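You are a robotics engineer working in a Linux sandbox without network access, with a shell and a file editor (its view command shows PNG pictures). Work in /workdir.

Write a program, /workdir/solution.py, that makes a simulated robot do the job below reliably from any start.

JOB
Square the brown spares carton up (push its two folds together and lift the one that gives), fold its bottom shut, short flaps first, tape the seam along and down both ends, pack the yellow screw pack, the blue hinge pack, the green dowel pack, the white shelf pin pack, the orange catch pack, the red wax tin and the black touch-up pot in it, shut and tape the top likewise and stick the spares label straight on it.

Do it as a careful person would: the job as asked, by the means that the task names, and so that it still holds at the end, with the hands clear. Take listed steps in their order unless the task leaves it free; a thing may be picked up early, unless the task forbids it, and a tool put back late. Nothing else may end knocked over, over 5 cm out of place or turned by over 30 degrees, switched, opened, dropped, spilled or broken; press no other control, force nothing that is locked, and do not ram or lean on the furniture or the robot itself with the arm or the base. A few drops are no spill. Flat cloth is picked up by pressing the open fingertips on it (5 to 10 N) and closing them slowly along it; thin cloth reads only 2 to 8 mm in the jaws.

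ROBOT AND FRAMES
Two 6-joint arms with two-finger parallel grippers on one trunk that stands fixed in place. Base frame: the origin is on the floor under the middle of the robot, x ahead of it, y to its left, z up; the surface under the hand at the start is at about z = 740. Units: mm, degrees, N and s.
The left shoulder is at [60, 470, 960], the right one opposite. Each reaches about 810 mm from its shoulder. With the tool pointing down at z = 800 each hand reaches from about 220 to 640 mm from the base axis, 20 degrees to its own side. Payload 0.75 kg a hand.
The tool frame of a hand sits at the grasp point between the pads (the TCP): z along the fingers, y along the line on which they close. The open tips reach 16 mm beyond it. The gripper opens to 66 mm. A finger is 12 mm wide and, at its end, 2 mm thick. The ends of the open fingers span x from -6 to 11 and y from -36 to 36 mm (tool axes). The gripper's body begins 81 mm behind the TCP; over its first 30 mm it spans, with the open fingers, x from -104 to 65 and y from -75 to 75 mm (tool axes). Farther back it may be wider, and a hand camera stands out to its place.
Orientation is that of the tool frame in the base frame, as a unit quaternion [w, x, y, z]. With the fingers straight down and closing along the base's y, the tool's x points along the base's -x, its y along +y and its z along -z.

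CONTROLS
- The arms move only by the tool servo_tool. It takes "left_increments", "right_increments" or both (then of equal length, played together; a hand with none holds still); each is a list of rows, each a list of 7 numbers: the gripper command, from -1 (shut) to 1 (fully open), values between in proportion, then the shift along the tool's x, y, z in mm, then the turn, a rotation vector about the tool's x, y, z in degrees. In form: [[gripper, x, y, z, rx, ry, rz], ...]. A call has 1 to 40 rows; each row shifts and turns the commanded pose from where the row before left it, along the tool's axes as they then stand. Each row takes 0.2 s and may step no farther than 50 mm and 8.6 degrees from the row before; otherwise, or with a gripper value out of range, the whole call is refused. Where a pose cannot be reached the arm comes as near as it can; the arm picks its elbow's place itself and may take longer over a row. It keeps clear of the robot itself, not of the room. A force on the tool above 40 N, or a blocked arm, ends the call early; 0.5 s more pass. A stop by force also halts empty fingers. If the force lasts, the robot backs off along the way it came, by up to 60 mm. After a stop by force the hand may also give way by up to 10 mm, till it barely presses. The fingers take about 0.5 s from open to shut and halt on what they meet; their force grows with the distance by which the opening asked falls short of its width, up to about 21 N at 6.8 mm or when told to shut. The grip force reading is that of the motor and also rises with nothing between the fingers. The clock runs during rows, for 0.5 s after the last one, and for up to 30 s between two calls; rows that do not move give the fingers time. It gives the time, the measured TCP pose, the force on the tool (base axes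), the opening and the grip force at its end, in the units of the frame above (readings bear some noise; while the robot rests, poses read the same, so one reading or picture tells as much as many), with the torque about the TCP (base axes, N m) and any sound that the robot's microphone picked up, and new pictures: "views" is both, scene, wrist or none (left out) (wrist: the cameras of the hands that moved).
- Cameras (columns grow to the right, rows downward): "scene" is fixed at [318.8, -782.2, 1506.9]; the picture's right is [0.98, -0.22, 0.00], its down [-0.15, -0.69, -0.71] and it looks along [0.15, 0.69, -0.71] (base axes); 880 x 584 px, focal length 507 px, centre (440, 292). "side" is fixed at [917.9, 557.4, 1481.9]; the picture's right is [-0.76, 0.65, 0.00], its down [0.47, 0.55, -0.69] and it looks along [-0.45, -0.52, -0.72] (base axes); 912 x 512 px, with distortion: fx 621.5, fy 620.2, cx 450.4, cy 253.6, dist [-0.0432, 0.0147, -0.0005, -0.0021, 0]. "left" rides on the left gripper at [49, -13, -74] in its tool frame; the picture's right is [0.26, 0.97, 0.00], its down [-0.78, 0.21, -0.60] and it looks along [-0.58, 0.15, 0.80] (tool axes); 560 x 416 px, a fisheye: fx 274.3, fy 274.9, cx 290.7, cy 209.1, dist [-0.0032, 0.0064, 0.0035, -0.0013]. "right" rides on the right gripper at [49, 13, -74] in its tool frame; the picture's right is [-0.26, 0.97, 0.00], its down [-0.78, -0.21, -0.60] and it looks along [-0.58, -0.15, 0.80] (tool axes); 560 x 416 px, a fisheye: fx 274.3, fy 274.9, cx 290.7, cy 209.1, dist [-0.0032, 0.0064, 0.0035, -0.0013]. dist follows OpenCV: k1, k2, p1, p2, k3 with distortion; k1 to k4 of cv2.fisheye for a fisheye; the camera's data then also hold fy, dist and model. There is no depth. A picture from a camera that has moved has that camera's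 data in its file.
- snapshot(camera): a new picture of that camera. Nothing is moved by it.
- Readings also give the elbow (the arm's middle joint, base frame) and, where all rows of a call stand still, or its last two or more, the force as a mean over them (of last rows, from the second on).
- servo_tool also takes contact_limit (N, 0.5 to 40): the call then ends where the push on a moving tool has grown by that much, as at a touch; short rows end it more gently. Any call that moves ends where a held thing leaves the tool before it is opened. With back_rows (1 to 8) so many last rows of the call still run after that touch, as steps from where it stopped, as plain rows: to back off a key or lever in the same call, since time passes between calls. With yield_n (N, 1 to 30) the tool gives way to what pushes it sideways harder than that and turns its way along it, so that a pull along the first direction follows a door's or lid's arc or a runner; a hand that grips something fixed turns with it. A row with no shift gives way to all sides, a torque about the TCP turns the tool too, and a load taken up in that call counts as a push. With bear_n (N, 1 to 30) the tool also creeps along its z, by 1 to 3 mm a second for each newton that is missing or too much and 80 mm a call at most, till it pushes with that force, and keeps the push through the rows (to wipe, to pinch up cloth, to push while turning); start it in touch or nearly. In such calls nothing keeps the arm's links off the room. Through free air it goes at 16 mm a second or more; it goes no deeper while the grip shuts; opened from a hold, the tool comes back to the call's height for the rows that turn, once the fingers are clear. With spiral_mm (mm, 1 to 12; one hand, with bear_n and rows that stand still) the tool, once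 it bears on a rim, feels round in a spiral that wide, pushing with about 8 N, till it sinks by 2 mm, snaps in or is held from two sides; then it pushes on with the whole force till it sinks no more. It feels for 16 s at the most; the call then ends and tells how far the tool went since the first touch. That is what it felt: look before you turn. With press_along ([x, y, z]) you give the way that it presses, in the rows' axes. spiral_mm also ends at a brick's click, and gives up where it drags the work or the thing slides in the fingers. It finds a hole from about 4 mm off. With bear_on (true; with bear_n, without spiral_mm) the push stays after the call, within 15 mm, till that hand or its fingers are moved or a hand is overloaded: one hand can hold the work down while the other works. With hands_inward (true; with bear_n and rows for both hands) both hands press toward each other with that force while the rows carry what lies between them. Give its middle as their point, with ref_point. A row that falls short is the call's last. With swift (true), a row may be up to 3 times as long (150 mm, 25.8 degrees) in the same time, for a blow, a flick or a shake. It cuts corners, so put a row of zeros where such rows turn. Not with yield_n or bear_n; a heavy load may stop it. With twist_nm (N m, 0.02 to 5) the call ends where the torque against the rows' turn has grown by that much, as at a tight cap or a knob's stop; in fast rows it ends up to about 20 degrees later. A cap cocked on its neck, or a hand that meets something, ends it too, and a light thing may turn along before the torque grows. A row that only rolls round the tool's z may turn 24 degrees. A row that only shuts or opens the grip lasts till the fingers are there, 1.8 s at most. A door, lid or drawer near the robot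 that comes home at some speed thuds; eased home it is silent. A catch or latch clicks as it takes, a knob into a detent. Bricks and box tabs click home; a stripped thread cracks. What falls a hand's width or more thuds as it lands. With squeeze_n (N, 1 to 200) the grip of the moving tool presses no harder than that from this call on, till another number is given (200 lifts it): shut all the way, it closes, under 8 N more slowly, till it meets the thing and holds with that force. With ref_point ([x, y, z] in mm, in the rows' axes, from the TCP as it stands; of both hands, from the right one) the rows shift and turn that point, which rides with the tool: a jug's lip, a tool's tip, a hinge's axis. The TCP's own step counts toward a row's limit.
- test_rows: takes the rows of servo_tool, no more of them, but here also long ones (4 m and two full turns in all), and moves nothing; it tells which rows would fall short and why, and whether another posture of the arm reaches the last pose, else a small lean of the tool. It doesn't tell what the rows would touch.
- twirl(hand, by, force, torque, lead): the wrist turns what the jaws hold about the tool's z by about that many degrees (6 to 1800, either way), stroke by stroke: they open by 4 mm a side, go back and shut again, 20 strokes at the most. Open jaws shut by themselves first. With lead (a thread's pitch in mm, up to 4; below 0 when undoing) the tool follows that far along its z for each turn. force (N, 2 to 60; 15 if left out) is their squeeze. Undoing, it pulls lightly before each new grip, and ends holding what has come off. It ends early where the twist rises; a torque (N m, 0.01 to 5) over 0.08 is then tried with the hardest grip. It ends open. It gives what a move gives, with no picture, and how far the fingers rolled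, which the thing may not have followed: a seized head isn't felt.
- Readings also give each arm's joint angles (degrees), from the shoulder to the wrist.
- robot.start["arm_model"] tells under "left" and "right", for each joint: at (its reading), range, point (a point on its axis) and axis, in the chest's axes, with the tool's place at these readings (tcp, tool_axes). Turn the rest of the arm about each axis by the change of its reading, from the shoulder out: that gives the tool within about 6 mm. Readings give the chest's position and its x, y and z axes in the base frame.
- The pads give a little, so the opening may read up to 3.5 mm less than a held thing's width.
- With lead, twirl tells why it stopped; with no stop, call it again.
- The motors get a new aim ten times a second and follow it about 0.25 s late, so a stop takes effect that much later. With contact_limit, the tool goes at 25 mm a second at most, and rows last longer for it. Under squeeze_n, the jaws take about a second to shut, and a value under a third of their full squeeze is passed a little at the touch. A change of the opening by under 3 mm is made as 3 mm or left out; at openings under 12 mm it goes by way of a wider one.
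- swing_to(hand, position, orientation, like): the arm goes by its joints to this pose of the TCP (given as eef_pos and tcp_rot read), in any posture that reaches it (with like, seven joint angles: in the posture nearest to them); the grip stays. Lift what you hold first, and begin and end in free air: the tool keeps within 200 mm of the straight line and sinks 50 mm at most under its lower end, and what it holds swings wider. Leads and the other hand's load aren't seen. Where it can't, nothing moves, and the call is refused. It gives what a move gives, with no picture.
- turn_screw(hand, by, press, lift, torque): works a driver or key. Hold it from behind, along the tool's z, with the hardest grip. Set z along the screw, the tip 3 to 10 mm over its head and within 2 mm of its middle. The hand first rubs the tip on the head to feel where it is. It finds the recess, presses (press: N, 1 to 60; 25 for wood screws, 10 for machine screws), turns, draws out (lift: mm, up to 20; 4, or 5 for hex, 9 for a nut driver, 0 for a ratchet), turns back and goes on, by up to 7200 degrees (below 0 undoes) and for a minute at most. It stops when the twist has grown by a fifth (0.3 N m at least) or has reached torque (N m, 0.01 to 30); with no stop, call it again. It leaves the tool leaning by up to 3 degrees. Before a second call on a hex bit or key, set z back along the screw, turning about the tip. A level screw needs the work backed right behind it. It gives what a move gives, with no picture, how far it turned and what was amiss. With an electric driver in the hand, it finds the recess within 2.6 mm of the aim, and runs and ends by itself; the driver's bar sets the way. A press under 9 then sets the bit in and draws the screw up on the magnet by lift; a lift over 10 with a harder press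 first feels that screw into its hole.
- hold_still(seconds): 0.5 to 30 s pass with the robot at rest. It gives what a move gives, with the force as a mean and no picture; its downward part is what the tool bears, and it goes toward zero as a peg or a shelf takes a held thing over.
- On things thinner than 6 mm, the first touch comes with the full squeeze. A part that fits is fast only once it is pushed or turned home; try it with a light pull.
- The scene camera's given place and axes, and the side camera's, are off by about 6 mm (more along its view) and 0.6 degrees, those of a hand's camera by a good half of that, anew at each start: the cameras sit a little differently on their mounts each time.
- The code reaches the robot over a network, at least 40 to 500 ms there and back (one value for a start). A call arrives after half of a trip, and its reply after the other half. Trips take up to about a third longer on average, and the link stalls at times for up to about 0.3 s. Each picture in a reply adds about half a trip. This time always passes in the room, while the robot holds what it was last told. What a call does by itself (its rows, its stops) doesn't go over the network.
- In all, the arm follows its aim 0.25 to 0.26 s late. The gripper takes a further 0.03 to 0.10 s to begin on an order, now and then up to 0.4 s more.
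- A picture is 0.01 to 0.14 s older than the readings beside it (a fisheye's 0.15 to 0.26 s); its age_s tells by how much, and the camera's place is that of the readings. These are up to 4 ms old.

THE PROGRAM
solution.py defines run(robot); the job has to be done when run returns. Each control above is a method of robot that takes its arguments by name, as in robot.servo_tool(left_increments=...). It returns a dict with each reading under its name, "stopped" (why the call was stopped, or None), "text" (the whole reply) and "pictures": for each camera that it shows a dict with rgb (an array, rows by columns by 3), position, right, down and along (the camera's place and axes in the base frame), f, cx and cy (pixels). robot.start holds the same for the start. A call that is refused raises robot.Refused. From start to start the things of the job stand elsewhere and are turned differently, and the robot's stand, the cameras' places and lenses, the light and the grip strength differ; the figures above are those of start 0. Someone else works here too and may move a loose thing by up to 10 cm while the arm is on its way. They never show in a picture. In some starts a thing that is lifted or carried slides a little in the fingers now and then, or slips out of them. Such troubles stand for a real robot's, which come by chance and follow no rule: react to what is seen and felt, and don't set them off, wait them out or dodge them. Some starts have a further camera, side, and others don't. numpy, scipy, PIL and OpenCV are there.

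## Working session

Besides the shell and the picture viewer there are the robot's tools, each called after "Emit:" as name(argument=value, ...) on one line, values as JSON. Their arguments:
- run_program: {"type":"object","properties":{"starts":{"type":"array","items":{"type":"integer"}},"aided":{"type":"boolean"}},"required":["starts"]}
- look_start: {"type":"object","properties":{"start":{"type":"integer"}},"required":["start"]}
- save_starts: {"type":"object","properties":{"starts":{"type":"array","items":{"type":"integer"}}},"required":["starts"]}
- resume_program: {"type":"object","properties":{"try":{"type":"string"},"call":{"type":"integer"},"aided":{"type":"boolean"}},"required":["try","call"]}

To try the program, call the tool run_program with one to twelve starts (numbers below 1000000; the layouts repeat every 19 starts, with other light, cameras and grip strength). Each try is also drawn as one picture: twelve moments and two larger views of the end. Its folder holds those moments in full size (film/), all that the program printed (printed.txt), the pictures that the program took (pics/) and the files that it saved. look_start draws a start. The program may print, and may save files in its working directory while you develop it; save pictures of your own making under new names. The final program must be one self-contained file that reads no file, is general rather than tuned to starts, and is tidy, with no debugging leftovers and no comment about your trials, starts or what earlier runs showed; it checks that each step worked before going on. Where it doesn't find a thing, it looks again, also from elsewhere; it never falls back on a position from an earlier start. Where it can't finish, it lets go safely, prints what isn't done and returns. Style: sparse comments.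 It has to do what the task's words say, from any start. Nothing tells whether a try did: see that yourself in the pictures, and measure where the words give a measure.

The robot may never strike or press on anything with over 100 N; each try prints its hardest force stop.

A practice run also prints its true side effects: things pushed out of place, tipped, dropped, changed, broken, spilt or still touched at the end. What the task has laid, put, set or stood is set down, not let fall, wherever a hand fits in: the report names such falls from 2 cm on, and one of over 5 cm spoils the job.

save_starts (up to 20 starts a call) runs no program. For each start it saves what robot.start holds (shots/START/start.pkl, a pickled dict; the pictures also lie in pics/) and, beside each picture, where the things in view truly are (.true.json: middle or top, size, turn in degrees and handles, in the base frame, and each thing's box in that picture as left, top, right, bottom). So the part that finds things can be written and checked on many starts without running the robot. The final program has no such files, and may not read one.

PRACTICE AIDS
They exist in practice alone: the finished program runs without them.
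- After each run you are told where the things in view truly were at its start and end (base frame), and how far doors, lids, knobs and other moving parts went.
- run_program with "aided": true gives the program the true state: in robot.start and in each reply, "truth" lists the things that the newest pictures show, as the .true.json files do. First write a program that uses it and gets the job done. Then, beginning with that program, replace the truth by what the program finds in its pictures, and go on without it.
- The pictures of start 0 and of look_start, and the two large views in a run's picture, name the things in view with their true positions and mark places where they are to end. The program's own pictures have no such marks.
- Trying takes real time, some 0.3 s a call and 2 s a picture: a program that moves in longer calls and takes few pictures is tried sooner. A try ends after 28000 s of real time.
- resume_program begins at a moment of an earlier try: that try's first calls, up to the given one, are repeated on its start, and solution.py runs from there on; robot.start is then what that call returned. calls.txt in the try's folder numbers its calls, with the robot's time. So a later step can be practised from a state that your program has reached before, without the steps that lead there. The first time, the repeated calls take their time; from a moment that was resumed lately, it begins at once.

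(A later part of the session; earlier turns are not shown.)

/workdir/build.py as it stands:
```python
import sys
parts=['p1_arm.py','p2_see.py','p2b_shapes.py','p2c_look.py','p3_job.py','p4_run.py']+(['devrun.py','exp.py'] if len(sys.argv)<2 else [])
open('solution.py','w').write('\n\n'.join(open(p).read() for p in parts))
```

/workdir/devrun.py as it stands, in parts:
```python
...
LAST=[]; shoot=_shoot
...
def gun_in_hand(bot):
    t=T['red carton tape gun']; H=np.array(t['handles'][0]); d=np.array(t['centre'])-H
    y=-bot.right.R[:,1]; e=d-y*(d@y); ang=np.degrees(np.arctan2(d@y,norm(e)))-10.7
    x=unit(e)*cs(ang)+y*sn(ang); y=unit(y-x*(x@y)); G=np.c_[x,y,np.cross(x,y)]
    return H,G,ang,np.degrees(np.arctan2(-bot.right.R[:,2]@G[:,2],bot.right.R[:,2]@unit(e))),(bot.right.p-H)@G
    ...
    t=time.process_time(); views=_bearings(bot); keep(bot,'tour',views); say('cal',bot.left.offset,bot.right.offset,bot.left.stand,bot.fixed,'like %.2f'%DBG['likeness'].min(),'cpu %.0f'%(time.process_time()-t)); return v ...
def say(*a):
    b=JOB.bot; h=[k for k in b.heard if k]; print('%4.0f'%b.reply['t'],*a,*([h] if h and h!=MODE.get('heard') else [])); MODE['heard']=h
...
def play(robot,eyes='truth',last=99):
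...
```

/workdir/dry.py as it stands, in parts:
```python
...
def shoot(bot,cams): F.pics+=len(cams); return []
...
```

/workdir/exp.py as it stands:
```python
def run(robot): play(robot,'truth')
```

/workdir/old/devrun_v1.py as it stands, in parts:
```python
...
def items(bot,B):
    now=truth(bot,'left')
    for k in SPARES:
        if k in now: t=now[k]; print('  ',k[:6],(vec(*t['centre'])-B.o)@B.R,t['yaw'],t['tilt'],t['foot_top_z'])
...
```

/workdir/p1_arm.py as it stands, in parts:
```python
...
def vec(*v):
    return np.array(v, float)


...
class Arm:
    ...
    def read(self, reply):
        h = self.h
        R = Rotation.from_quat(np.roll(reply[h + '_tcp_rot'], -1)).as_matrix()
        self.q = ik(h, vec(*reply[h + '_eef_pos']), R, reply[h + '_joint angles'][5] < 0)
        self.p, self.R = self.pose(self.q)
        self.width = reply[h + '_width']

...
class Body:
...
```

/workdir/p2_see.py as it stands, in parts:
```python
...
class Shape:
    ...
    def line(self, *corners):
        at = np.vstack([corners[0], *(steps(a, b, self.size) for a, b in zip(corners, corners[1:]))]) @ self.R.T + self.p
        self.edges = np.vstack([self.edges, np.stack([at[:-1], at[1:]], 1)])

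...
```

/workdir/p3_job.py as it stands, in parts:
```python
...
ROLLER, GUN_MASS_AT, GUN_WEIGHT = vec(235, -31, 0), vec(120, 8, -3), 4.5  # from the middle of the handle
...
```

View /workdir/v/a.png

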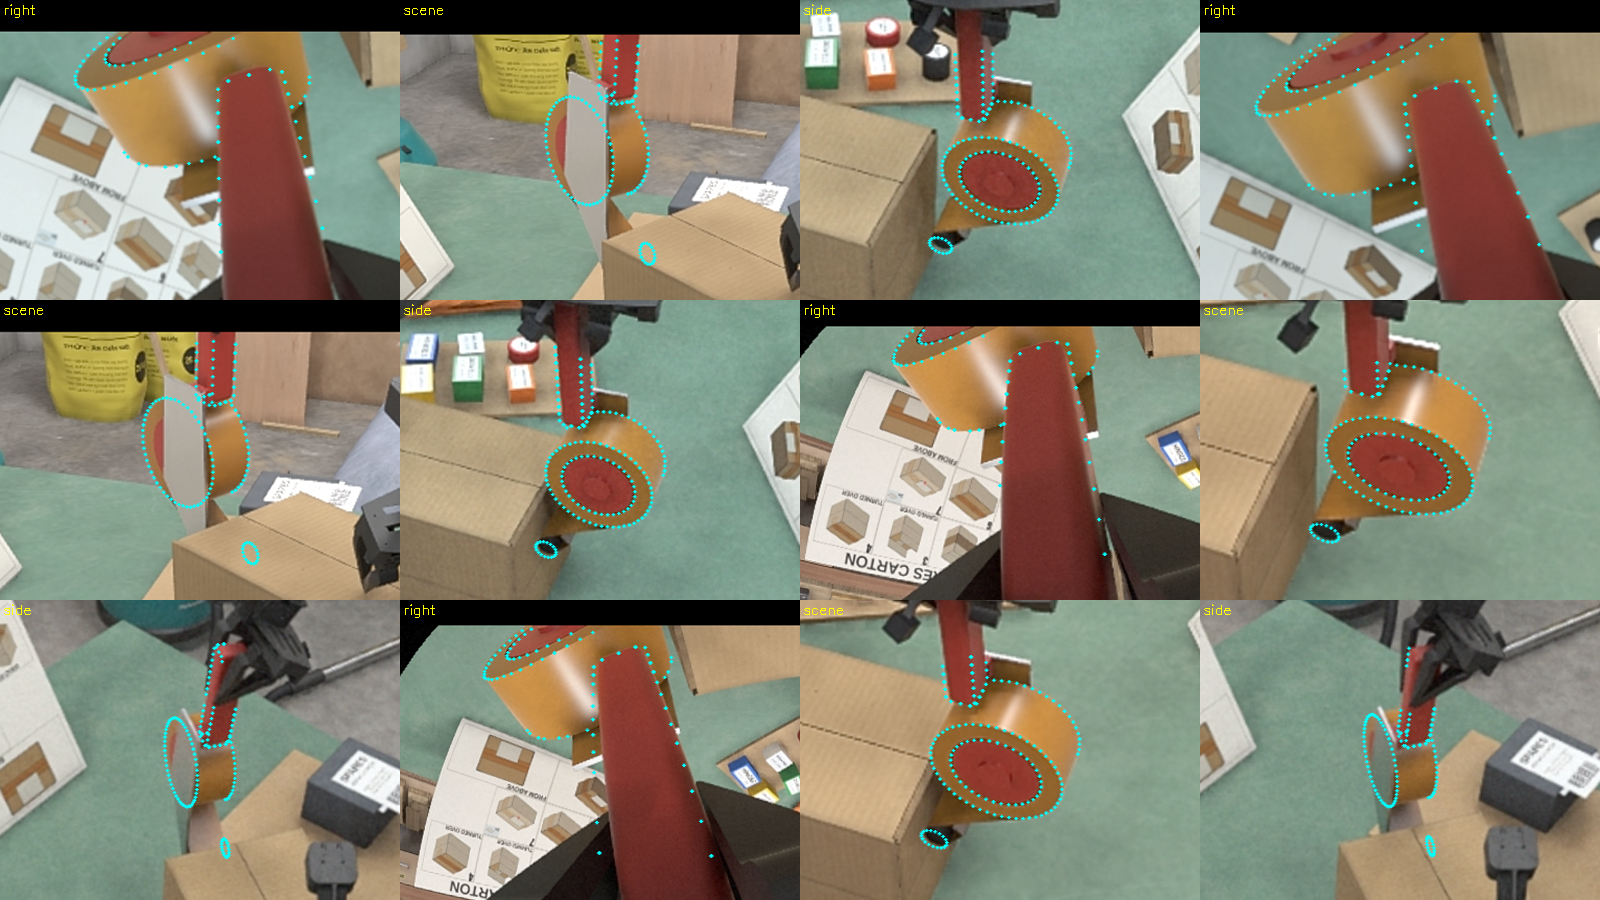

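```bash
cd /workdir && export OMP_NUM_THREADS=1 && python - <<'E'
s=open('devrun.py').read()
s=s.replace('''def say(*a):''','''_send=Body.send; FILM={}
def _traced(bot,rows,**o):
    try: _send(bot,rows,**o)
    finally:
        r=bot.reply; fr=[f for f in traceback.extract_stack() if f.name not in('go','move','roll','jaws','_traced','withdraw')][-1]; st=MODE.get('step',(0,''))
        f=open('trace.txt','a'); f.write('%.1f %s %s | %s\\n'%(r['t'],fr.name,fr.line[:60],' | '.join('%s %s miss %s F %s w %.1f'%(h[0],bot.arm[h].p,bot.arm[h].miss,vec(*r[h+'_contact_force']).round().astype(int).tolist(),bot.arm[h].width) for h in rows)+' '+str(r.get('heard') or '')+' '+str(r['stopped'] or '')))
        if fr.name in FILM:
            keepl=list(LAST); now=dict(NOW); v=shoot(bot,[c for c in FILM[fr.name] if c in bot.mount][:2]); os.makedirs('reel',exist_ok=True)
            for w in v: cv2.imwrite('reel/%06.1f_%s.jpg'%(r['t'],w.name),w.rgb[...,::-1],[1,92])
            pickle.dump(dict(truth=dict(NOW),hands={h:(a.p,a.R) for h,a in bot.arm.items()},cams={w.name:(w.p,w.R,w.f,w.c) for w in v}),open('reel/%06.1f.pkl'%r['t'],'wb'))
            if 'carton' in NOW: f.write('      carton %s yaw %.0f %s\\n'%(vec(*T['carton']['centre']),T['carton']['yaw'],[(k[:12],round(t['now'])) for k,t in NOW.items() if 'now' in t and ('right wall' in k or MODE.get('carton',('bottom',))[0]+' flap' in k)]))
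            if fr.name in('tape','take_gun','put_gun') and 'red carton tape gun' in NOW:
                H,G,tw,phi,grip=gun_in_hand(bot); B=JOB.carton; f.write('      roller %s grip %s phi %.1f twist %.1f\\n'%((H+G@ROLLER-B.o)@B.R,grip,phi,tw))
            LAST[:]=keepl; NOW.clear(); NOW.update(now)
        f.close()
Body.send=_traced
def say(*a):''')
open('devrun.py','w').write(s)
open('exp.py','w').write('''def run(robot):
    FILM.update(square_up=['side','scene','left'],tape=['side','scene'],take_gun=['side','scene'],put_gun=['side','scene'])
    play(robot,'eyes')
''')
E
python build.py && python dry.py "[0]" 0 2>&1 | tail -15
```

```text
3 short_flaps
4 to_taping
5 long_flaps
6 tape r:handle=-12@0 rq6=12@0
7 slide
8 lay_down
9 stand_again
10 spread
11 pack l:white=15@0 l:black=15@0
12 short_flaps
13 to_taping
14 long_flaps
15 tape r:handle=-12@0 rq6=12@0
16 stick r:feeder=12@0 hands=9@0
17 finish
```

Emit:
run_program(starts=[0,3,7,9,14,5], aided=true)

```text
start 0: the program ran to its end; ended at 175 s after 65 calls; force stops 1, the hardest at 40 N; side effects: sp carton back is still touched; sp carton left is still touched; picture: runs/063_start0/film.png
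truly, at the start (base frame, mm): brown spares carton middle [405.0, 20.0, 742.0], turned -95.0 degrees; yellow screw pack middle [386.0, 237.0, 766.0], turned -67.0 degrees; brown spares carton inside top [361.0, 23.0, 828.0], turned -95.0 degrees; blue hinge pack middle [354.0, 331.0, 762.0], turned -74.0 degrees; green dowel pack middle [462.0, 262.0, 769.0], turned -76.0 degrees; white shelf pin pack middle [430.0, 357.0, 764.0], turned -65.0 degrees; orange catch pack middle [538.0, 287.0, 763.0], turned -69.0 degrees; red wax tin middle [511.0, 384.0, 761.0], turned -71.0 degrees; black touch-up pot middle [612.0, 317.0, 769.0], turned -71.0 degrees; spares label middle [436.0, -502.0, 824.0], turned -90.0 degrees; brown spares carton back bottom flap middle [297.0, -141.0, 752.0], turned to 0.0 degrees (shut 90.0, open 0.0); brown spares carton back wall middle [390.0, -150.0, 752.0], turned to 178.0 degrees (shut 90.0, open 0.0); brown spares carton front bottom flap middle [312.0, 28.0, 742.0], turned to 0.0 degrees (shut 90.0, open 0.0); brown spares carton right bottom flap middle [297.0, -177.0, 745.0], turned to -0.0 degrees (shut 90.0, open 0.0); brown spares carton left bottom flap middle [319.0, 62.0, 749.0], turned to 0.0 degrees (shut 90.0, open 0.0); brown spares carton right wall middle [387.0, -185.0, 745.0], turned to 2.0 degrees (shut 90.0, open 0.0)
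truly, at the end (base frame, mm): brown spares carton middle [406.0, 21.0, 743.0], turned -94.0 degrees; yellow screw pack middle [386.0, 237.0, 766.0], turned -67.0 degrees; brown spares carton inside top [362.0, 23.0, 829.0], turned -94.0 degrees; blue hinge pack middle [354.0, 331.0, 762.0], turned -74.0 degrees; green dowel pack middle [462.0, 262.0, 769.0], turned -76.0 degrees; white shelf pin pack middle [430.0, 357.0, 764.0], turned -65.0 degrees; orange catch pack middle [538.0, 287.0, 763.0], turned -69.0 degrees; red wax tin middle [511.0, 384.0, 761.0], turned -71.0 degrees; black touch-up pot middle [612.0, 317.0, 769.0], turned -71.0 degrees; spares label middle [436.0, -502.0, 824.0], turned -90.0 degrees; brown spares carton left wall middle [409.0, 56.0, 750.0], turned to 2.0 degrees (shut 90.0, open 0.0); brown spares carton right wall middle [392.0, -184.0, 744.0], turned to 2.0 degrees (shut 90.0, open 0.0); brown spares carton back wall middle [394.0, -149.0, 751.0], turned to 178.0 degrees (shut 90.0, open 0.0); brown spares carton left bottom flap middle [319.0, 62.0, 750.0], turned to 0.0 degrees (shut 90.0, open 0.0); brown spares carton right bottom flap middle [302.0, -177.0, 744.0], turned to 0.0 degrees (shut 90.0, open 0.0); brown spares carton back bottom flap middle [301.0, -142.0, 751.0], turned to 0.0 degrees (shut 90.0, open 0.0)
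truly, parts that move: brown spares carton back bottom flap turns from 90 (shut) to 0 (open) degrees: 0 at the start, 0 to 0 on the way, 0 at the end; brown spares carton back wall turns from 90 (shut) to 0 (open) degrees: 178 at the start, 178 to 178 on the way, 178 at the end; brown spares carton front bottom flap turns from 90 (shut) to 0 (open) degrees: 0 at the start, 0 to 0 on the way, 0 at the end; brown spares carton right bottom flap turns from 90 (shut) to 0 (open) degrees: -0 at the start, -0 to -0 on the way, 0 at the end; brown spares carton left bottom flap turns from 90 (shut) to 0 (open) degrees: 0 at the start, 0 to 0 on the way, 0 at the end; brown spares carton right wall turns from 90 (shut) to 0 (open) degrees: 2 at the start, 2 to 2 on the way, 2 at the end; brown spares carton left wall turns from 90 (shut) to 0 (open) degrees: 2 at the start, 2 to 2 on the way, 2 at the end; brown spares carton left top flap turns from 90 (shut) to 0 (open) degrees: 0 at the start, 0 to 0 on the way, 0 at the end
 132 cal [-0.1 -0.1 -0.   1.2  0.2  2.1] [ 1.7  0.  -0.1 -3.9 -1.5 -2.7] [-1.5  1.4  0.3 -0.1  0.1 -0.4] ['scene', 'side'] like 0.68 cpu 14
 148 label [437, -503, 0, 824] e [1, -1, 0, 0] 0.97 0.72
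 155 flat carto [405, 19, -95] e [0, -1, 0] 0.84 0.67
 155 work [482.  53. -90.] inset 0.0 taping [ 358. -125.  -29.]
MARK 0 look_around t=161
FAILED 1 square Stuck('stopped in row 3 (right hand): the force on the tool passed its limit at 40 N (the readings are from after the stop); the commanded pose is now the measured one') [('drag_flat', 'bot.go(*(press(p, 12, 7) for p in steps(C.pose, goal, 8)), step=8, tur'), ('go', 'self.send({h: r + self.still(h, hold) for h, r in rows.items()}, **opt')] miss [0. 0. 0.] [0. 0. 0.]

start 3: the program ran to its end; ended at 307 s after 122 calls; force stops 0; side effects: sp carton left bottom is still touched; picture: runs/063_start3/film.png
truly, at the start (base frame, mm): brown spares carton middle [455.0, 18.0, 742.0], turned -92.0 degrees; yellow screw pack middle [612.0, 329.0, 766.0], turned 90.0 degrees; brown spares carton inside top [411.0, 20.0, 828.0], turned -92.0 degrees; blue hinge pack middle [606.0, 230.0, 762.0], turned 83.0 degrees; green dowel pack middle [532.0, 334.0, 769.0], turned 81.0 degrees; white shelf pin pack middle [526.0, 235.0, 764.0], turned 92.0 degrees; orange catch pack middle [452.0, 339.0, 763.0], turned 88.0 degrees; red wax tin middle [441.0, 240.0, 761.0], turned 86.0 degrees; black touch-up pot middle [372.0, 339.0, 769.0], turned 86.0 degrees; spares label middle [447.0, -498.0, 824.0], turned -84.0 degrees; brown spares carton back bottom flap middle [355.0, -148.0, 752.0], turned to 0.0 degrees (shut 90.0, open 0.0); brown spares carton front bottom flap middle [361.0, 21.0, 742.0], turned to 0.0 degrees (shut 90.0, open 0.0); brown spares carton right bottom flap middle [358.0, -184.0, 745.0], turned to -0.0 degrees (shut 90.0, open 0.0); brown spares carton back wall middle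 [449.0, -152.0, 752.0], turned to 178.0 degrees (shut 90.0, open 0.0); brown spares carton left bottom flap middle [367.0, 56.0, 749.0], turned to 0.0 degrees (shut 90.0, open 0.0); brown spares carton left wall middle [456.0, 53.0, 749.0], turned to 2.0 degrees (shut 90.0, open 0.0)
truly, at the end (base frame, mm): brown spares carton middle [377.0, 198.0, 993.0], turned -46.0 degrees; yellow screw pack middle [612.0, 329.0, 766.0], turned 90.0 degrees; brown spares carton inside top [401.0, 249.0, 1073.0], turned -46.0 degrees; blue hinge pack middle [606.0, 230.0, 762.0], turned 83.0 degrees; green dowel pack middle [532.0, 335.0, 769.0], turned 82.0 degrees; white shelf pin pack middle [526.0, 235.0, 764.0], turned 92.0 degrees; orange catch pack middle [452.0, 339.0, 763.0], turned 88.0 degrees; red wax tin middle [441.0, 240.0, 761.0], turned 86.0 degrees; black touch-up pot middle [372.0, 339.0, 769.0], turned 86.0 degrees; spares label middle [447.0, -498.0, 824.0], turned -84.0 degrees; brown spares carton front bottom flap middle [329.0, 179.0, 1071.0], turned to -0.0 degrees (shut 90.0, open 0.0); brown spares carton left bottom flap middle [316.0, 217.0, 1068.0], turned to -0.2 degrees (shut 90.0, open 0.0); brown spares carton left wall middle [361.0, 235.0, 992.0], turned to 8.5 degrees (shut 90.0, open 0.0); brown spares carton back bottom flap middle [458.0, 81.0, 1126.0], turned to 0.0 degrees (shut 90.0, open 0.0); brown spares carton right bottom flap middle [476.0, 46.0, 1123.0], turned to -0.0 degrees (shut 90.0, open 0.0); brown spares carton back wall middle [506.0, 100.0, 1047.0], turned to 171.5 degrees (shut 90.0, open 0.0)
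truly, parts that move: brown spares carton back bottom flap turns from 90 (shut) to 0 (open) degrees: 0 at the start, 0 to 0 on the way, 0 at the end; brown spares carton front bottom flap turns from 90 (shut) to 0 (open) degrees: 0 at the start, 0 to 0.1 on the way, -0 at the end; brown spares carton right bottom flap turns from 90 (shut) to 0 (open) degrees: -0 at the start, -0 to -0 on the way, -0 at the end; brown spares carton back wall turns from 90 (shut) to 0 (open) degrees: 178 at the start, 170 to 178 on the way, 171.5 at the end; brown spares carton left bottom flap turns from 90 (shut) to 0 (open) degrees: 0 at the start, -1.3 to 0.6 on the way, -0.2 at the end; brown spares carton left wall turns from 90 (shut) to 0 (open) degrees: 2 at the start, 2 to 10 on the way, 8.5 at the end; brown spares carton left top flap turns from 90 (shut) to 0 (open) degrees: 0 at the start, 0 to 0 on the way, 0 at the end; brown spares carton front top flap turns from 90 (shut) to 0 (open) degrees: 0 at the start, 0 to 0 on the way, 0 at the end
 134 cal [-0.2  0.2 -0.3 -0.5 -0.7  3.5] [-0.4  0.1 -0.   0.2  0.3  1. ] [-1.4 -0.4 -0.7 -0.1 -0.1  0.2] ['scene', 'side'] like 0.77 cpu 15
 151 label [447, -499, 5, 824] e [0, -1, -1, 0] 0.96 0.82
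 158 flat carto [456, 16, -92] e [1, -2, 0] 0.85 0.77
 158 work [482.  53. -94.] inset 0.0 taping [ 358. -125.  -29.]
MARK 0 look_around t=164
 186 flat carto [480, 47, -91] e [0, -3, 0] 0.81 0.73
 210 flat carto [484, 51, -94] e [0, -2, 0] 0.82 0.76
FAILED 1 square Stuck('the carton was not found') [('see', 'self.carton = see_carton(self.bot, Carton(x, end or C.end, lying=lying'), ('see_carton', "def see_carton(bot,C,*a,**k): MODE['carton']=(C.end,C.lying); return _")] miss [-0.2  0.1  1.6] [ 1.9  1.6 -1. ]

start 7: the program ran to its end; ended at 256 s after 112 calls; force stops 0; side effects: sp carton front bottom is still touched; picture: runs/063_start7/film.png
truly, at the start (base frame, mm): brown spares carton middle [485.0, 38.0, 742.0], turned -90.0 degrees; yellow screw pack middle [390.0, 250.0, 766.0], turned -86.0 degrees; brown spares carton inside top [440.0, 38.0, 828.0], turned -90.0 degrees; blue hinge pack middle [390.0, 350.0, 762.0], turned -93.0 degrees; green dowel pack middle [470.0, 250.0, 769.0], turned -95.0 degrees; white shelf pin pack middle [470.0, 350.0, 764.0], turned -84.0 degrees; orange catch pack middle [550.0, 250.0, 763.0], turned -88.0 degrees; red wax tin middle [555.0, 350.0, 761.0], turned -90.0 degrees; black touch-up pot middle [630.0, 255.0, 769.0], turned -90.0 degrees; spares label middle [561.0, -480.0, 824.0], turned -88.0 degrees; brown spares carton back bottom flap middle [391.0, -132.0, 752.0], turned to 0.0 degrees (shut 90.0, open 0.0); brown spares carton right bottom flap middle [395.0, -167.0, 745.0], turned to -0.0 degrees (shut 90.0, open 0.0); brown spares carton front bottom flap middle [391.0, 38.0, 742.0], turned to 0.0 degrees (shut 90.0, open 0.0); brown spares carton left bottom flap middle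 [395.0, 73.0, 749.0], turned to 0.0 degrees (shut 90.0, open 0.0); brown spares carton back wall middle [485.0, -131.0, 752.0], turned to 178.0 degrees (shut 90.0, open 0.0); brown spares carton right wall middle [485.0, -167.0, 745.0], turned to 2.0 degrees (shut 90.0, open 0.0)
truly, at the end (base frame, mm): brown spares carton middle [387.0, 189.0, 989.0], turned -49.0 degrees; yellow screw pack middle [390.0, 250.0, 766.0], turned -86.0 degrees; brown spares carton inside top [424.0, 246.0, 1059.0], turned -49.0 degrees; blue hinge pack middle [390.0, 350.0, 762.0], turned -93.0 degrees; green dowel pack middle [465.0, 248.0, 769.0], turned -91.0 degrees; white shelf pin pack middle [465.0, 349.0, 764.0], turned -91.0 degrees; orange catch pack middle [550.0, 250.0, 763.0], turned -88.0 degrees; red wax tin middle [555.0, 350.0, 761.0], turned -90.0 degrees; black touch-up pot middle [630.0, 255.0, 769.0], turned -90.0 degrees; spares label middle [561.0, -480.0, 824.0], turned -88.0 degrees; brown spares carton front bottom flap middle [345.0, 182.0, 1073.0], turned to -3.8 degrees (shut 90.0, open 0.0); brown spares carton right bottom flap middle [478.0, 160.0, 1130.0], turned to 0.0 degrees (shut 90.0, open 0.0); brown spares carton back bottom flap middle [450.0, 312.0, 1130.0], turned to 0.0 degrees (shut 90.0, open 0.0); brown spares carton left bottom flap middle [323.0, 337.0, 1067.0], turned to -0.1 degrees (shut 90.0, open 0.0); brown spares carton right wall middle [516.0, 164.0, 1049.0], turned to 94.3 degrees (shut 90.0, open 0.0); brown spares carton back wall middle [490.0, 317.0, 1045.0], turned to 85.7 degrees (shut 90.0, open 0.0)
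truly, parts that move: brown spares carton back bottom flap turns from 90 (shut) to 0 (open) degrees: 0 at the start, 0 to 0 on the way, 0 at the end; brown spares carton right bottom flap turns from 90 (shut) to 0 (open) degrees: -0 at the start, -0 to -0 on the way, 0 at the end; brown spares carton front bottom flap turns from 90 (shut) to 0 (open) degrees: 0 at the start, -3.8 to 0 on the way, -3.8 at the end; brown spares carton left bottom flap turns from 90 (shut) to 0 (open) degrees: 0 at the start, -0.2 to 0 on the way, -0.1 at the end; brown spares carton back wall turns from 90 (shut) to 0 (open) degrees: 178 at the start, 45 to 178 on the way, 85.7 at the end; brown spares carton right wall turns from 90 (shut) to 0 (open) degrees: 2 at the start, 2 to 135 on the way, 94.3 at the end; brown spares carton left wall turns from 90 (shut) to 0 (open) degrees: 2 at the start, 2 to 93.2 on the way, 93.2 at the end; brown spares carton left top flap turns from 90 (shut) to 0 (open) degrees: 0 at the start, 0 to 0 on the way, 0 at the end
 125 cal [-1.   0.   0.1  4.1 -1.3 -1.5] [-1.  -0.2 -0.   3.6 -1.4 -0.3] [-2.   1.  -0.3  0.2  0.1 -0.3] ['scene', 'side'] like 0.82 cpu 14
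 140 label [563, -477, 1, 824] e [2, 3, -1, 0] 0.97 0.78
 147 flat carto [488, 41, -90] e [3, 3, 0] 0.84 0.75
 147 work [482.  49. -90.] inset 47.0 taping [ 405. -113.  -29.]
MARK 0 look_around t=152
 171 flat carto [484, 45, -89] e [3, 4, -1] 0.85 0.77
FAILED 1 square Stuck('the carton was not found') [('see', 'self.carton = see_carton(self.bot, Carton(x, end or C.end, lying=lying'), ('see_carton', "def see_carton(bot,C,*a,**k): MODE['carton']=(C.end,C.lying); return _")] miss [ 0.3  0.2 -0.5] [-0.2  1.1  0.7]

start 9: the program ran to its end; ended at 233 s after 109 calls; force stops 0; side effects: none; picture: runs/063_start9/film.png
truly, at the start (base frame, mm): brown spares carton middle [413.0, 23.0, 742.0], turned -76.0 degrees; yellow screw pack middle [527.0, 333.0, 766.0], turned 85.0 degrees; brown spares carton inside top [369.0, 13.0, 828.0], turned -76.0 degrees; blue hinge pack middle [511.0, 234.0, 762.0], turned 78.0 degrees; green dowel pack middle [448.0, 346.0, 769.0], turned 76.0 degrees; white shelf pin pack middle [432.0, 247.0, 764.0], turned 87.0 degrees; orange catch pack middle [369.0, 359.0, 763.0], turned 83.0 degrees; red wax tin middle [348.0, 261.0, 761.0], turned 81.0 degrees; black touch-up pot middle [289.0, 366.0, 769.0], turned 81.0 degrees; spares label middle [417.0, -545.0, 824.0], turned -90.0 degrees; brown spares carton front bottom flap middle [322.0, 1.0, 742.0], turned to 0.0 degrees (shut 90.0, open 0.0); brown spares carton left bottom flap middle [317.0, 36.0, 749.0], turned to 0.0 degrees (shut 90.0, open 0.0); brown spares carton left wall middle [404.0, 57.0, 749.0], turned to 2.0 degrees (shut 90.0, open 0.0); brown spares carton back bottom flap middle [362.0, -164.0, 752.0], turned to 0.0 degrees (shut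 90.0, open 0.0); brown spares carton back wall middle [454.0, -142.0, 752.0], turned to 178.0 degrees (shut 90.0, open 0.0); brown spares carton right bottom flap middle [375.0, -197.0, 745.0], turned to -0.0 degrees (shut 90.0, open 0.0)
truly, at the end (base frame, mm): brown spares carton middle [447.0, 66.0, 879.0], turned -84.0 degrees; yellow screw pack middle [527.0, 334.0, 766.0], turned 85.0 degrees; brown spares carton inside top [533.0, 74.0, 924.0], turned -84.0 degrees; blue hinge pack middle [510.0, 244.0, 762.0], turned 80.0 degrees; green dowel pack middle [448.0, 346.0, 769.0], turned 76.0 degrees; white shelf pin pack middle [432.0, 248.0, 764.0], turned 87.0 degrees; orange catch pack middle [368.0, 359.0, 763.0], turned 83.0 degrees; red wax tin middle [348.0, 261.0, 761.0], turned 81.0 degrees; black touch-up pot middle [289.0, 367.0, 769.0], turned 81.0 degrees; spares label middle [417.0, -545.0, 824.0], turned -90.0 degrees; brown spares carton right bottom flap middle [545.0, -53.0, 966.0], turned to -0.1 degrees (shut 90.0, open 0.0); brown spares carton front bottom flap middle [446.0, 64.0, 973.0], turned to -0.7 degrees (shut 90.0, open 0.0); brown spares carton left bottom flap middle [521.0, 189.0, 971.0], turned to 0.4 degrees (shut 90.0, open 0.0); brown spares carton right wall middle [546.0, -51.0, 876.0], turned to 86.6 degrees (shut 90.0, open 0.0); brown spares carton left wall middle [521.0, 191.0, 882.0], turned to 86.6 degrees (shut 90.0, open 0.0); brown spares carton back bottom flap middle [620.0, 72.0, 973.0], turned to -0.0 degrees (shut 90.0, open 0.0)
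truly, parts that move: brown spares carton front bottom flap turns from 90 (shut) to 0 (open) degrees: 0 at the start, -1 to 1.6 on the way, -0.7 at the end; brown spares carton left bottom flap turns from 90 (shut) to 0 (open) degrees: 0 at the start, 0 to 0.4 on the way, 0.4 at the end; brown spares carton left wall turns from 90 (shut) to 0 (open) degrees: 2 at the start, 2 to 86.6 on the way, 86.6 at the end; brown spares carton back bottom flap turns from 90 (shut) to 0 (open) degrees: 0 at the start, 0 to 0 on the way, -0 at the end; brown spares carton back wall turns from 90 (shut) to 0 (open) degrees: 178 at the start, 45 to 178 on the way, 45 at the end; brown spares carton right bottom flap turns from 90 (shut) to 0 (open) degrees: -0 at the start, -0.1 to -0 on the way, -0.1 at the end; brown spares carton left top flap turns from 90 (shut) to 0 (open) degrees: 0 at the start, 0 to 0 on the way, 0 at the end; brown spares carton front top flap turns from 90 (shut) to 0 (open) degrees: 0 at the start, 0 to 0 on the way, 0 at the end
 115 cal [ 0.9  0.4 -0.1 -2.6  0.2  1.8] [ 0.1  0.5 -0.2 -0.3 -0.1 -2.3] [ 0.   1.1 -0.8 -0.1 -0.4 -0.1] ['scene', 'side'] like 0.74 cpu 14
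 130 label [417, -546, 0, 824] e [0, -1, 0, 0] 0.96 0.79
 136 flat carto [413, 22, -76] e [0, -1, 0] 0.92 0.72
 136 work [482.  45. -90.] inset 0.0 taping [ 358. -125.  -29.]
MARK 0 look_around t=140
 161 flat carto [480, 43, -88] e [-1, -1, 0] 0.95 0.70
FAILED 1 square Stuck('the carton was not found') [('see', 'self.carton = see_carton(self.bot, Carton(x, end or C.end, lying=lying'), ('see_carton', "def see_carton(bot,C,*a,**k): MODE['carton']=(C.end,C.lying); return _")] miss [-0.2  0.4  1. ] [1.4 0.8 0.4]

start 14: the program ran to its end; ended at 621 s after 331 calls; force stops 0; side effects: none; picture: runs/063_start14/film.png
truly, at the start (base frame, mm): brown spares carton middle [401.0, 42.0, 742.0], turned -78.0 degrees; yellow screw pack middle [306.0, 320.0, 766.0], turned -92.0 degrees; brown spares carton inside top [357.0, 33.0, 828.0], turned -78.0 degrees; blue hinge pack middle [316.0, 419.0, 762.0], turned -99.0 degrees; green dowel pack middle [385.0, 312.0, 769.0], turned -101.0 degrees; white shelf pin pack middle [395.0, 412.0, 764.0], turned -90.0 degrees; orange catch pack middle [465.0, 304.0, 763.0], turned -94.0 degrees; red wax tin middle [480.0, 403.0, 761.0], turned -96.0 degrees; black touch-up pot middle [545.0, 301.0, 769.0], turned -96.0 degrees; spares label middle [420.0, -474.0, 824.0], turned -82.0 degrees; spares board middle [430.0, 358.0, 744.0], turned -96.0 degrees; brown spares carton front bottom flap middle [309.0, 23.0, 742.0], turned to 0.0 degrees (shut 90.0, open 0.0); brown spares carton back bottom flap middle [343.0, -144.0, 752.0], turned to 0.0 degrees (shut 90.0, open 0.0); brown spares carton left bottom flap middle [306.0, 58.0, 749.0], turned to 0.0 degrees (shut 90.0, open 0.0); brown spares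 carton back wall middle [435.0, -125.0, 752.0], turned to 178.0 degrees (shut 90.0, open 0.0); brown spares carton left wall middle [394.0, 76.0, 749.0], turned to 2.0 degrees (shut 90.0, open 0.0)
truly, at the end (base frame, mm): brown spares carton middle [309.0, 11.0, 876.0], turned -1.0 degrees; yellow screw pack middle [306.0, 320.0, 766.0], turned -92.0 degrees; brown spares carton inside top [311.0, 97.0, 921.0], turned -1.0 degrees; blue hinge pack middle [316.0, 419.0, 762.0], turned -99.0 degrees; green dowel pack middle [385.0, 312.0, 769.0], turned -101.0 degrees; white shelf pin pack middle [395.0, 412.0, 764.0], turned -90.0 degrees; orange catch pack middle [465.0, 304.0, 763.0], turned -94.0 degrees; red wax tin middle [480.0, 403.0, 761.0], turned -96.0 degrees; black touch-up pot middle [545.0, 301.0, 769.0], turned -96.0 degrees; spares label middle [420.0, -474.0, 824.0], turned -82.0 degrees; brown spares carton front bottom flap middle [310.0, 45.0, 953.0], turned to 53.2 degrees (shut 90.0, open 0.0); brown spares carton back bottom flap middle [312.0, 153.0, 957.0], turned to 46.9 degrees (shut 90.0, open 0.0); brown spares carton left bottom flap middle [232.0, 99.0, 925.0], turned to 87.7 degrees (shut 90.0, open 0.0); brown spares carton right bottom flap middle [390.0, 96.0, 925.0], turned to 87.4 degrees (shut 90.0, open 0.0); brown spares carton left wall middle [189.0, 100.0, 876.0], turned to 89.7 degrees (shut 90.0, open 0.0); brown spares carton back wall middle [313.0, 184.0, 876.0], turned to 90.3 degrees (shut 90.0, open 0.0)
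truly, parts that move: brown spares carton front bottom flap turns from 90 (shut) to 0 (open) degrees: 0 at the start, -0.3 to 90.3 on the way, 53.2 at the end; brown spares carton back bottom flap turns from 90 (shut) to 0 (open) degrees: 0 at the start, -0.8 to 90.3 on the way, 46.9 at the end; brown spares carton left bottom flap turns from 90 (shut) to 0 (open) degrees: 0 at the start, -0.1 to 140.6 on the way, 87.7 at the end; brown spares carton back wall turns from 90 (shut) to 0 (open) degrees: 178 at the start, 45 to 178 on the way, 90.3 at the end; brown spares carton left wall turns from 90 (shut) to 0 (open) degrees: 2 at the start, 2 to 93.1 on the way, 89.7 at the end; brown spares carton right bottom flap turns from 90 (shut) to 0 (open) degrees: -0 at the start, -1.2 to 140.1 on the way, 87.4 at the end; brown spares carton left top flap turns from 90 (shut) to 0 (open) degrees: 0 at the start, 0 to 0 on the way, -0 at the end; brown spares carton front top flap turns from 90 (shut) to 0 (open) degrees: 0 at the start, -0.3 to 0.1 on the way, 0 at the end
 117 cal [ 1.1 -0.   0.4 -2.   0.5  2.7] [ 0.9  0.2  0.2 -1.1 -2.   1.7] [-0.3 -0.7 -0.3 -0.1 -0.2 -0.4] ['scene', 'side'] like 0.80 cpu 13
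 132 label [423, -475, 9, 824] e [3, -1, 1, 0] 0.95 0.38
 138 flat carto [403, 39, -78] e [2, -3, 0] 0.89 0.88
 138 work [482.  89. -90.] inset 0.0 taping [ 358. -105.  -29.]
MARK 0 look_around t=142
 164 flat carto [478, 82, -88] e [1, -2, 0] 0.89 0.84
 184 flat carto [482, 86, -89] e [1, -3, 0] 0.91 0.80
 251 carton [492, 91, -87, 93, -1, 0, 1, 0] e [2, -2, 0, 0, -1, 0, 1, 0] 0.87 0.59
MARK 1 square t=255
 289 carton [368, -6, -90, 90, 2, 1, -2, 1] e [1, -3, 0, 0, 1, 2, -2, 1] 0.96 0.67
MARK 2 stand t=295
 341 carton [367, -5, -90, 90, 84, 84, -1, 1] e [1, -1, 0, 0, -1, -1, -1, 1] 0.91 0.70
MARK 3 short_flaps t=347
 373 carton [356, -108, -30, 90, 85, 84, -1, 1] e [0, -2, 0, 0, -1, -1, -1, 0] 0.87 0.64
MARK 4 to_taping t=378
 425 carton [358, -102, -32, 91, 90, 81, 90, 87] e [0, -1, 0, 2, 0, -9, -1, -3] 0.89 0.67
MARK 5 long_flaps t=431
 437 tape gun [315, -372, 10] e [1, -2, 0] 0.74 0.74
 474 grip [-8.1  0.  -8. ] 32.2 true [-9.5 -8.9 32.4 -0.2] w 21.6
 487 grip [-3.1  0.  -9. ] 26.6 true [-10.8  -8.5  30.5   6.1] w 23.0
FAILED 6 tape Stuck('the carton was not found') [('see', 'self.carton = see_carton(self.bot, Carton(x, end or C.end, lying=lying'), ('see_carton', "def see_carton(bot,C,*a,**k): MODE['carton']=(C.end,C.lying); return _")] miss [ 0.6  1.  -0.6] [-0.5 -0.4  0.4]

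start 5: the program ran to its end; ended at 467 s after 179 calls; force stops 0; side effects: sp carton back bottom is still touched; sp carton front bottom is still touched; picture: runs/063_start5/film.png
truly, at the start (base frame, mm): brown spares carton middle [437.0, 70.0, 742.0], turned -101.0 degrees; yellow screw pack middle [362.0, 311.0, 766.0], turned -96.0 degrees; brown spares carton inside top [393.0, 79.0, 828.0], turned -101.0 degrees; blue hinge pack middle [379.0, 410.0, 762.0], turned -103.0 degrees; green dowel pack middle [441.0, 298.0, 769.0], turned -105.0 degrees; white shelf pin pack middle [458.0, 396.0, 764.0], turned -94.0 degrees; orange catch pack middle [520.0, 284.0, 763.0], turned -98.0 degrees; red wax tin middle [542.0, 382.0, 761.0], turned -100.0 degrees; black touch-up pot middle [600.0, 275.0, 769.0], turned -100.0 degrees; spares label middle [464.0, -508.0, 824.0], turned -86.0 degrees; brown spares carton back bottom flap middle [312.0, -78.0, 752.0], turned to 0.0 degrees (shut 90.0, open 0.0); brown spares carton front bottom flap middle [345.0, 89.0, 742.0], turned to 0.0 degrees (shut 90.0, open 0.0); brown spares carton left bottom flap middle [355.0, 122.0, 749.0], turned to 0.0 degrees (shut 90.0, open 0.0); brown spares carton back wall middle [404.0, -96.0, 752.0], turned to 178.0 degrees (shut 90.0, open 0.0); brown spares carton left wall middle [444.0, 105.0, 749.0], turned to 2.0 degrees (shut 90.0, open 0.0); brown spares carton back top flap middle [496.0, -114.0, 752.0], turned to 0.0 degrees (shut 90.0, open 0.0)
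truly, at the end (base frame, mm): brown spares carton middle [317.0, -201.0, 876.0], turned -29.0 degrees; yellow screw pack middle [362.0, 311.0, 766.0], turned -96.0 degrees; brown spares carton inside top [358.0, -125.0, 921.0], turned -29.0 degrees; blue hinge pack middle [379.0, 410.0, 762.0], turned -103.0 degrees; green dowel pack middle [441.0, 298.0, 769.0], turned -105.0 degrees; white shelf pin pack middle [458.0, 396.0, 764.0], turned -94.0 degrees; orange catch pack middle [520.0, 284.0, 763.0], turned -98.0 degrees; red wax tin middle [542.0, 382.0, 761.0], turned -100.0 degrees; black touch-up pot middle [600.0, 275.0, 769.0], turned -100.0 degrees; spares label middle [464.0, -508.0, 824.0], turned -86.0 degrees; brown spares carton left bottom flap middle [289.0, -87.0, 923.0], turned to 90.0 degrees (shut 90.0, open 0.0); brown spares carton left wall middle [252.0, -67.0, 876.0], turned to 89.8 degrees (shut 90.0, open 0.0); brown spares carton front bottom flap middle [337.0, -163.0, 927.0], turned to 90.3 degrees (shut 90.0, open 0.0); brown spares carton back bottom flap middle [380.0, -87.0, 927.0], turned to 90.3 degrees (shut 90.0, open 0.0); brown spares carton back wall middle [400.0, -49.0, 876.0], turned to 90.2 degrees (shut 90.0, open 0.0); brown spares carton right bottom flap middle [428.0, -162.0, 923.0], turned to 90.0 degrees (shut 90.0, open 0.0)
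truly, parts that move: brown spares carton back bottom flap turns from 90 (shut) to 0 (open) degrees: 0 at the start, -0.1 to 90.3 on the way, 90.3 at the end; brown spares carton front bottom flap turns from 90 (shut) to 0 (open) degrees: 0 at the start, -1.3 to 90.3 on the way, 90.3 at the end; brown spares carton left bottom flap turns from 90 (shut) to 0 (open) degrees: 0 at the start, -0.2 to 140.7 on the way, 90 at the end; brown spares carton back wall turns from 90 (shut) to 0 (open) degrees: 178 at the start, 45 to 178 on the way, 90.2 at the end; brown spares carton left wall turns from 90 (shut) to 0 (open) degrees: 2 at the start, 2 to 93.1 on the way, 89.8 at the end; brown spares carton back top flap turns from 90 (shut) to 0 (open) degrees: 0 at the start, 0 to 0 on the way, 0 at the end; brown spares carton left top flap turns from 90 (shut) to 0 (open) degrees: 0 at the start, 0 to 0 on the way, 0 at the end; brown spares carton front top flap turns from 90 (shut) to 0 (open) degrees: 0 at the start, 0 to 0 on the way, 0 at the end
 129 cal [ 0.2  0.1 -0.6 -0.6  0.1 -3.8] [ 0.7  0.1 -0.3 -2.  -0.4 -1.9] [-0.7 -0.1 -0.5 -0.2  0.   0.1] ['scene', 'side'] like 0.78 cpu 14
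 145 label [466, -509, 4, 824] e [2, -1, 0, 0] 0.97 0.51
 152 flat carto [439, 69, -101] e [2, -1, 0] 0.81 0.80
 152 work [482.  49. -90.] inset 0.0 taping [ 358. -125.  -29.]
MARK 0 look_around t=157
 180 flat carto [485, 53, -91] e [2, -1, 0] 0.84 0.85
 258 carton [491, 58, -92, 93, 0, -1, 0, 0] e [2, -1, 0, 0, 0, -1, 0, 0] 0.91 0.45
MARK 1 square t=263
 299 carton [364, -1, -92, 90, 1, 3, -2, 1] e [2, 0, 0, -2, 1, 3, -2, 1] 0.95 0.62
MARK 2 stand t=307
 354 carton [365, -1, -92, 90, 84, 84, -2, 1] e [2, -1, 0, -1, -1, -1, -2, 1] 0.90 0.65
MARK 3 short_flaps t=363
 391 carton [357, -127, -29, 92, 85, 85, 2, 0] e [1, -1, 0, 1, -1, -1, 2, 0] 0.82 0.60
MARK 4 to_taping t=399
 445 carton [361, -125, -29, 91, 87, 90, 90, 90] e [2, -2, 0, 0, -3, 0, -1, -1] 0.86 0.66
MARK 5 long_flaps t=453
FAILED 6 tape Stuck('the tape gun was not found') [('see_gun', "return Place(find(bot, 'tape gun', lambda x: gun_shape(vec(x[0], x[1],"), ('find', 'try: x=_find(bot,what,model,guess,spread,posts,cameras,*a,**k)')] miss [-1.3 -1.4  2.9] [1.5 1.  2.6]
```

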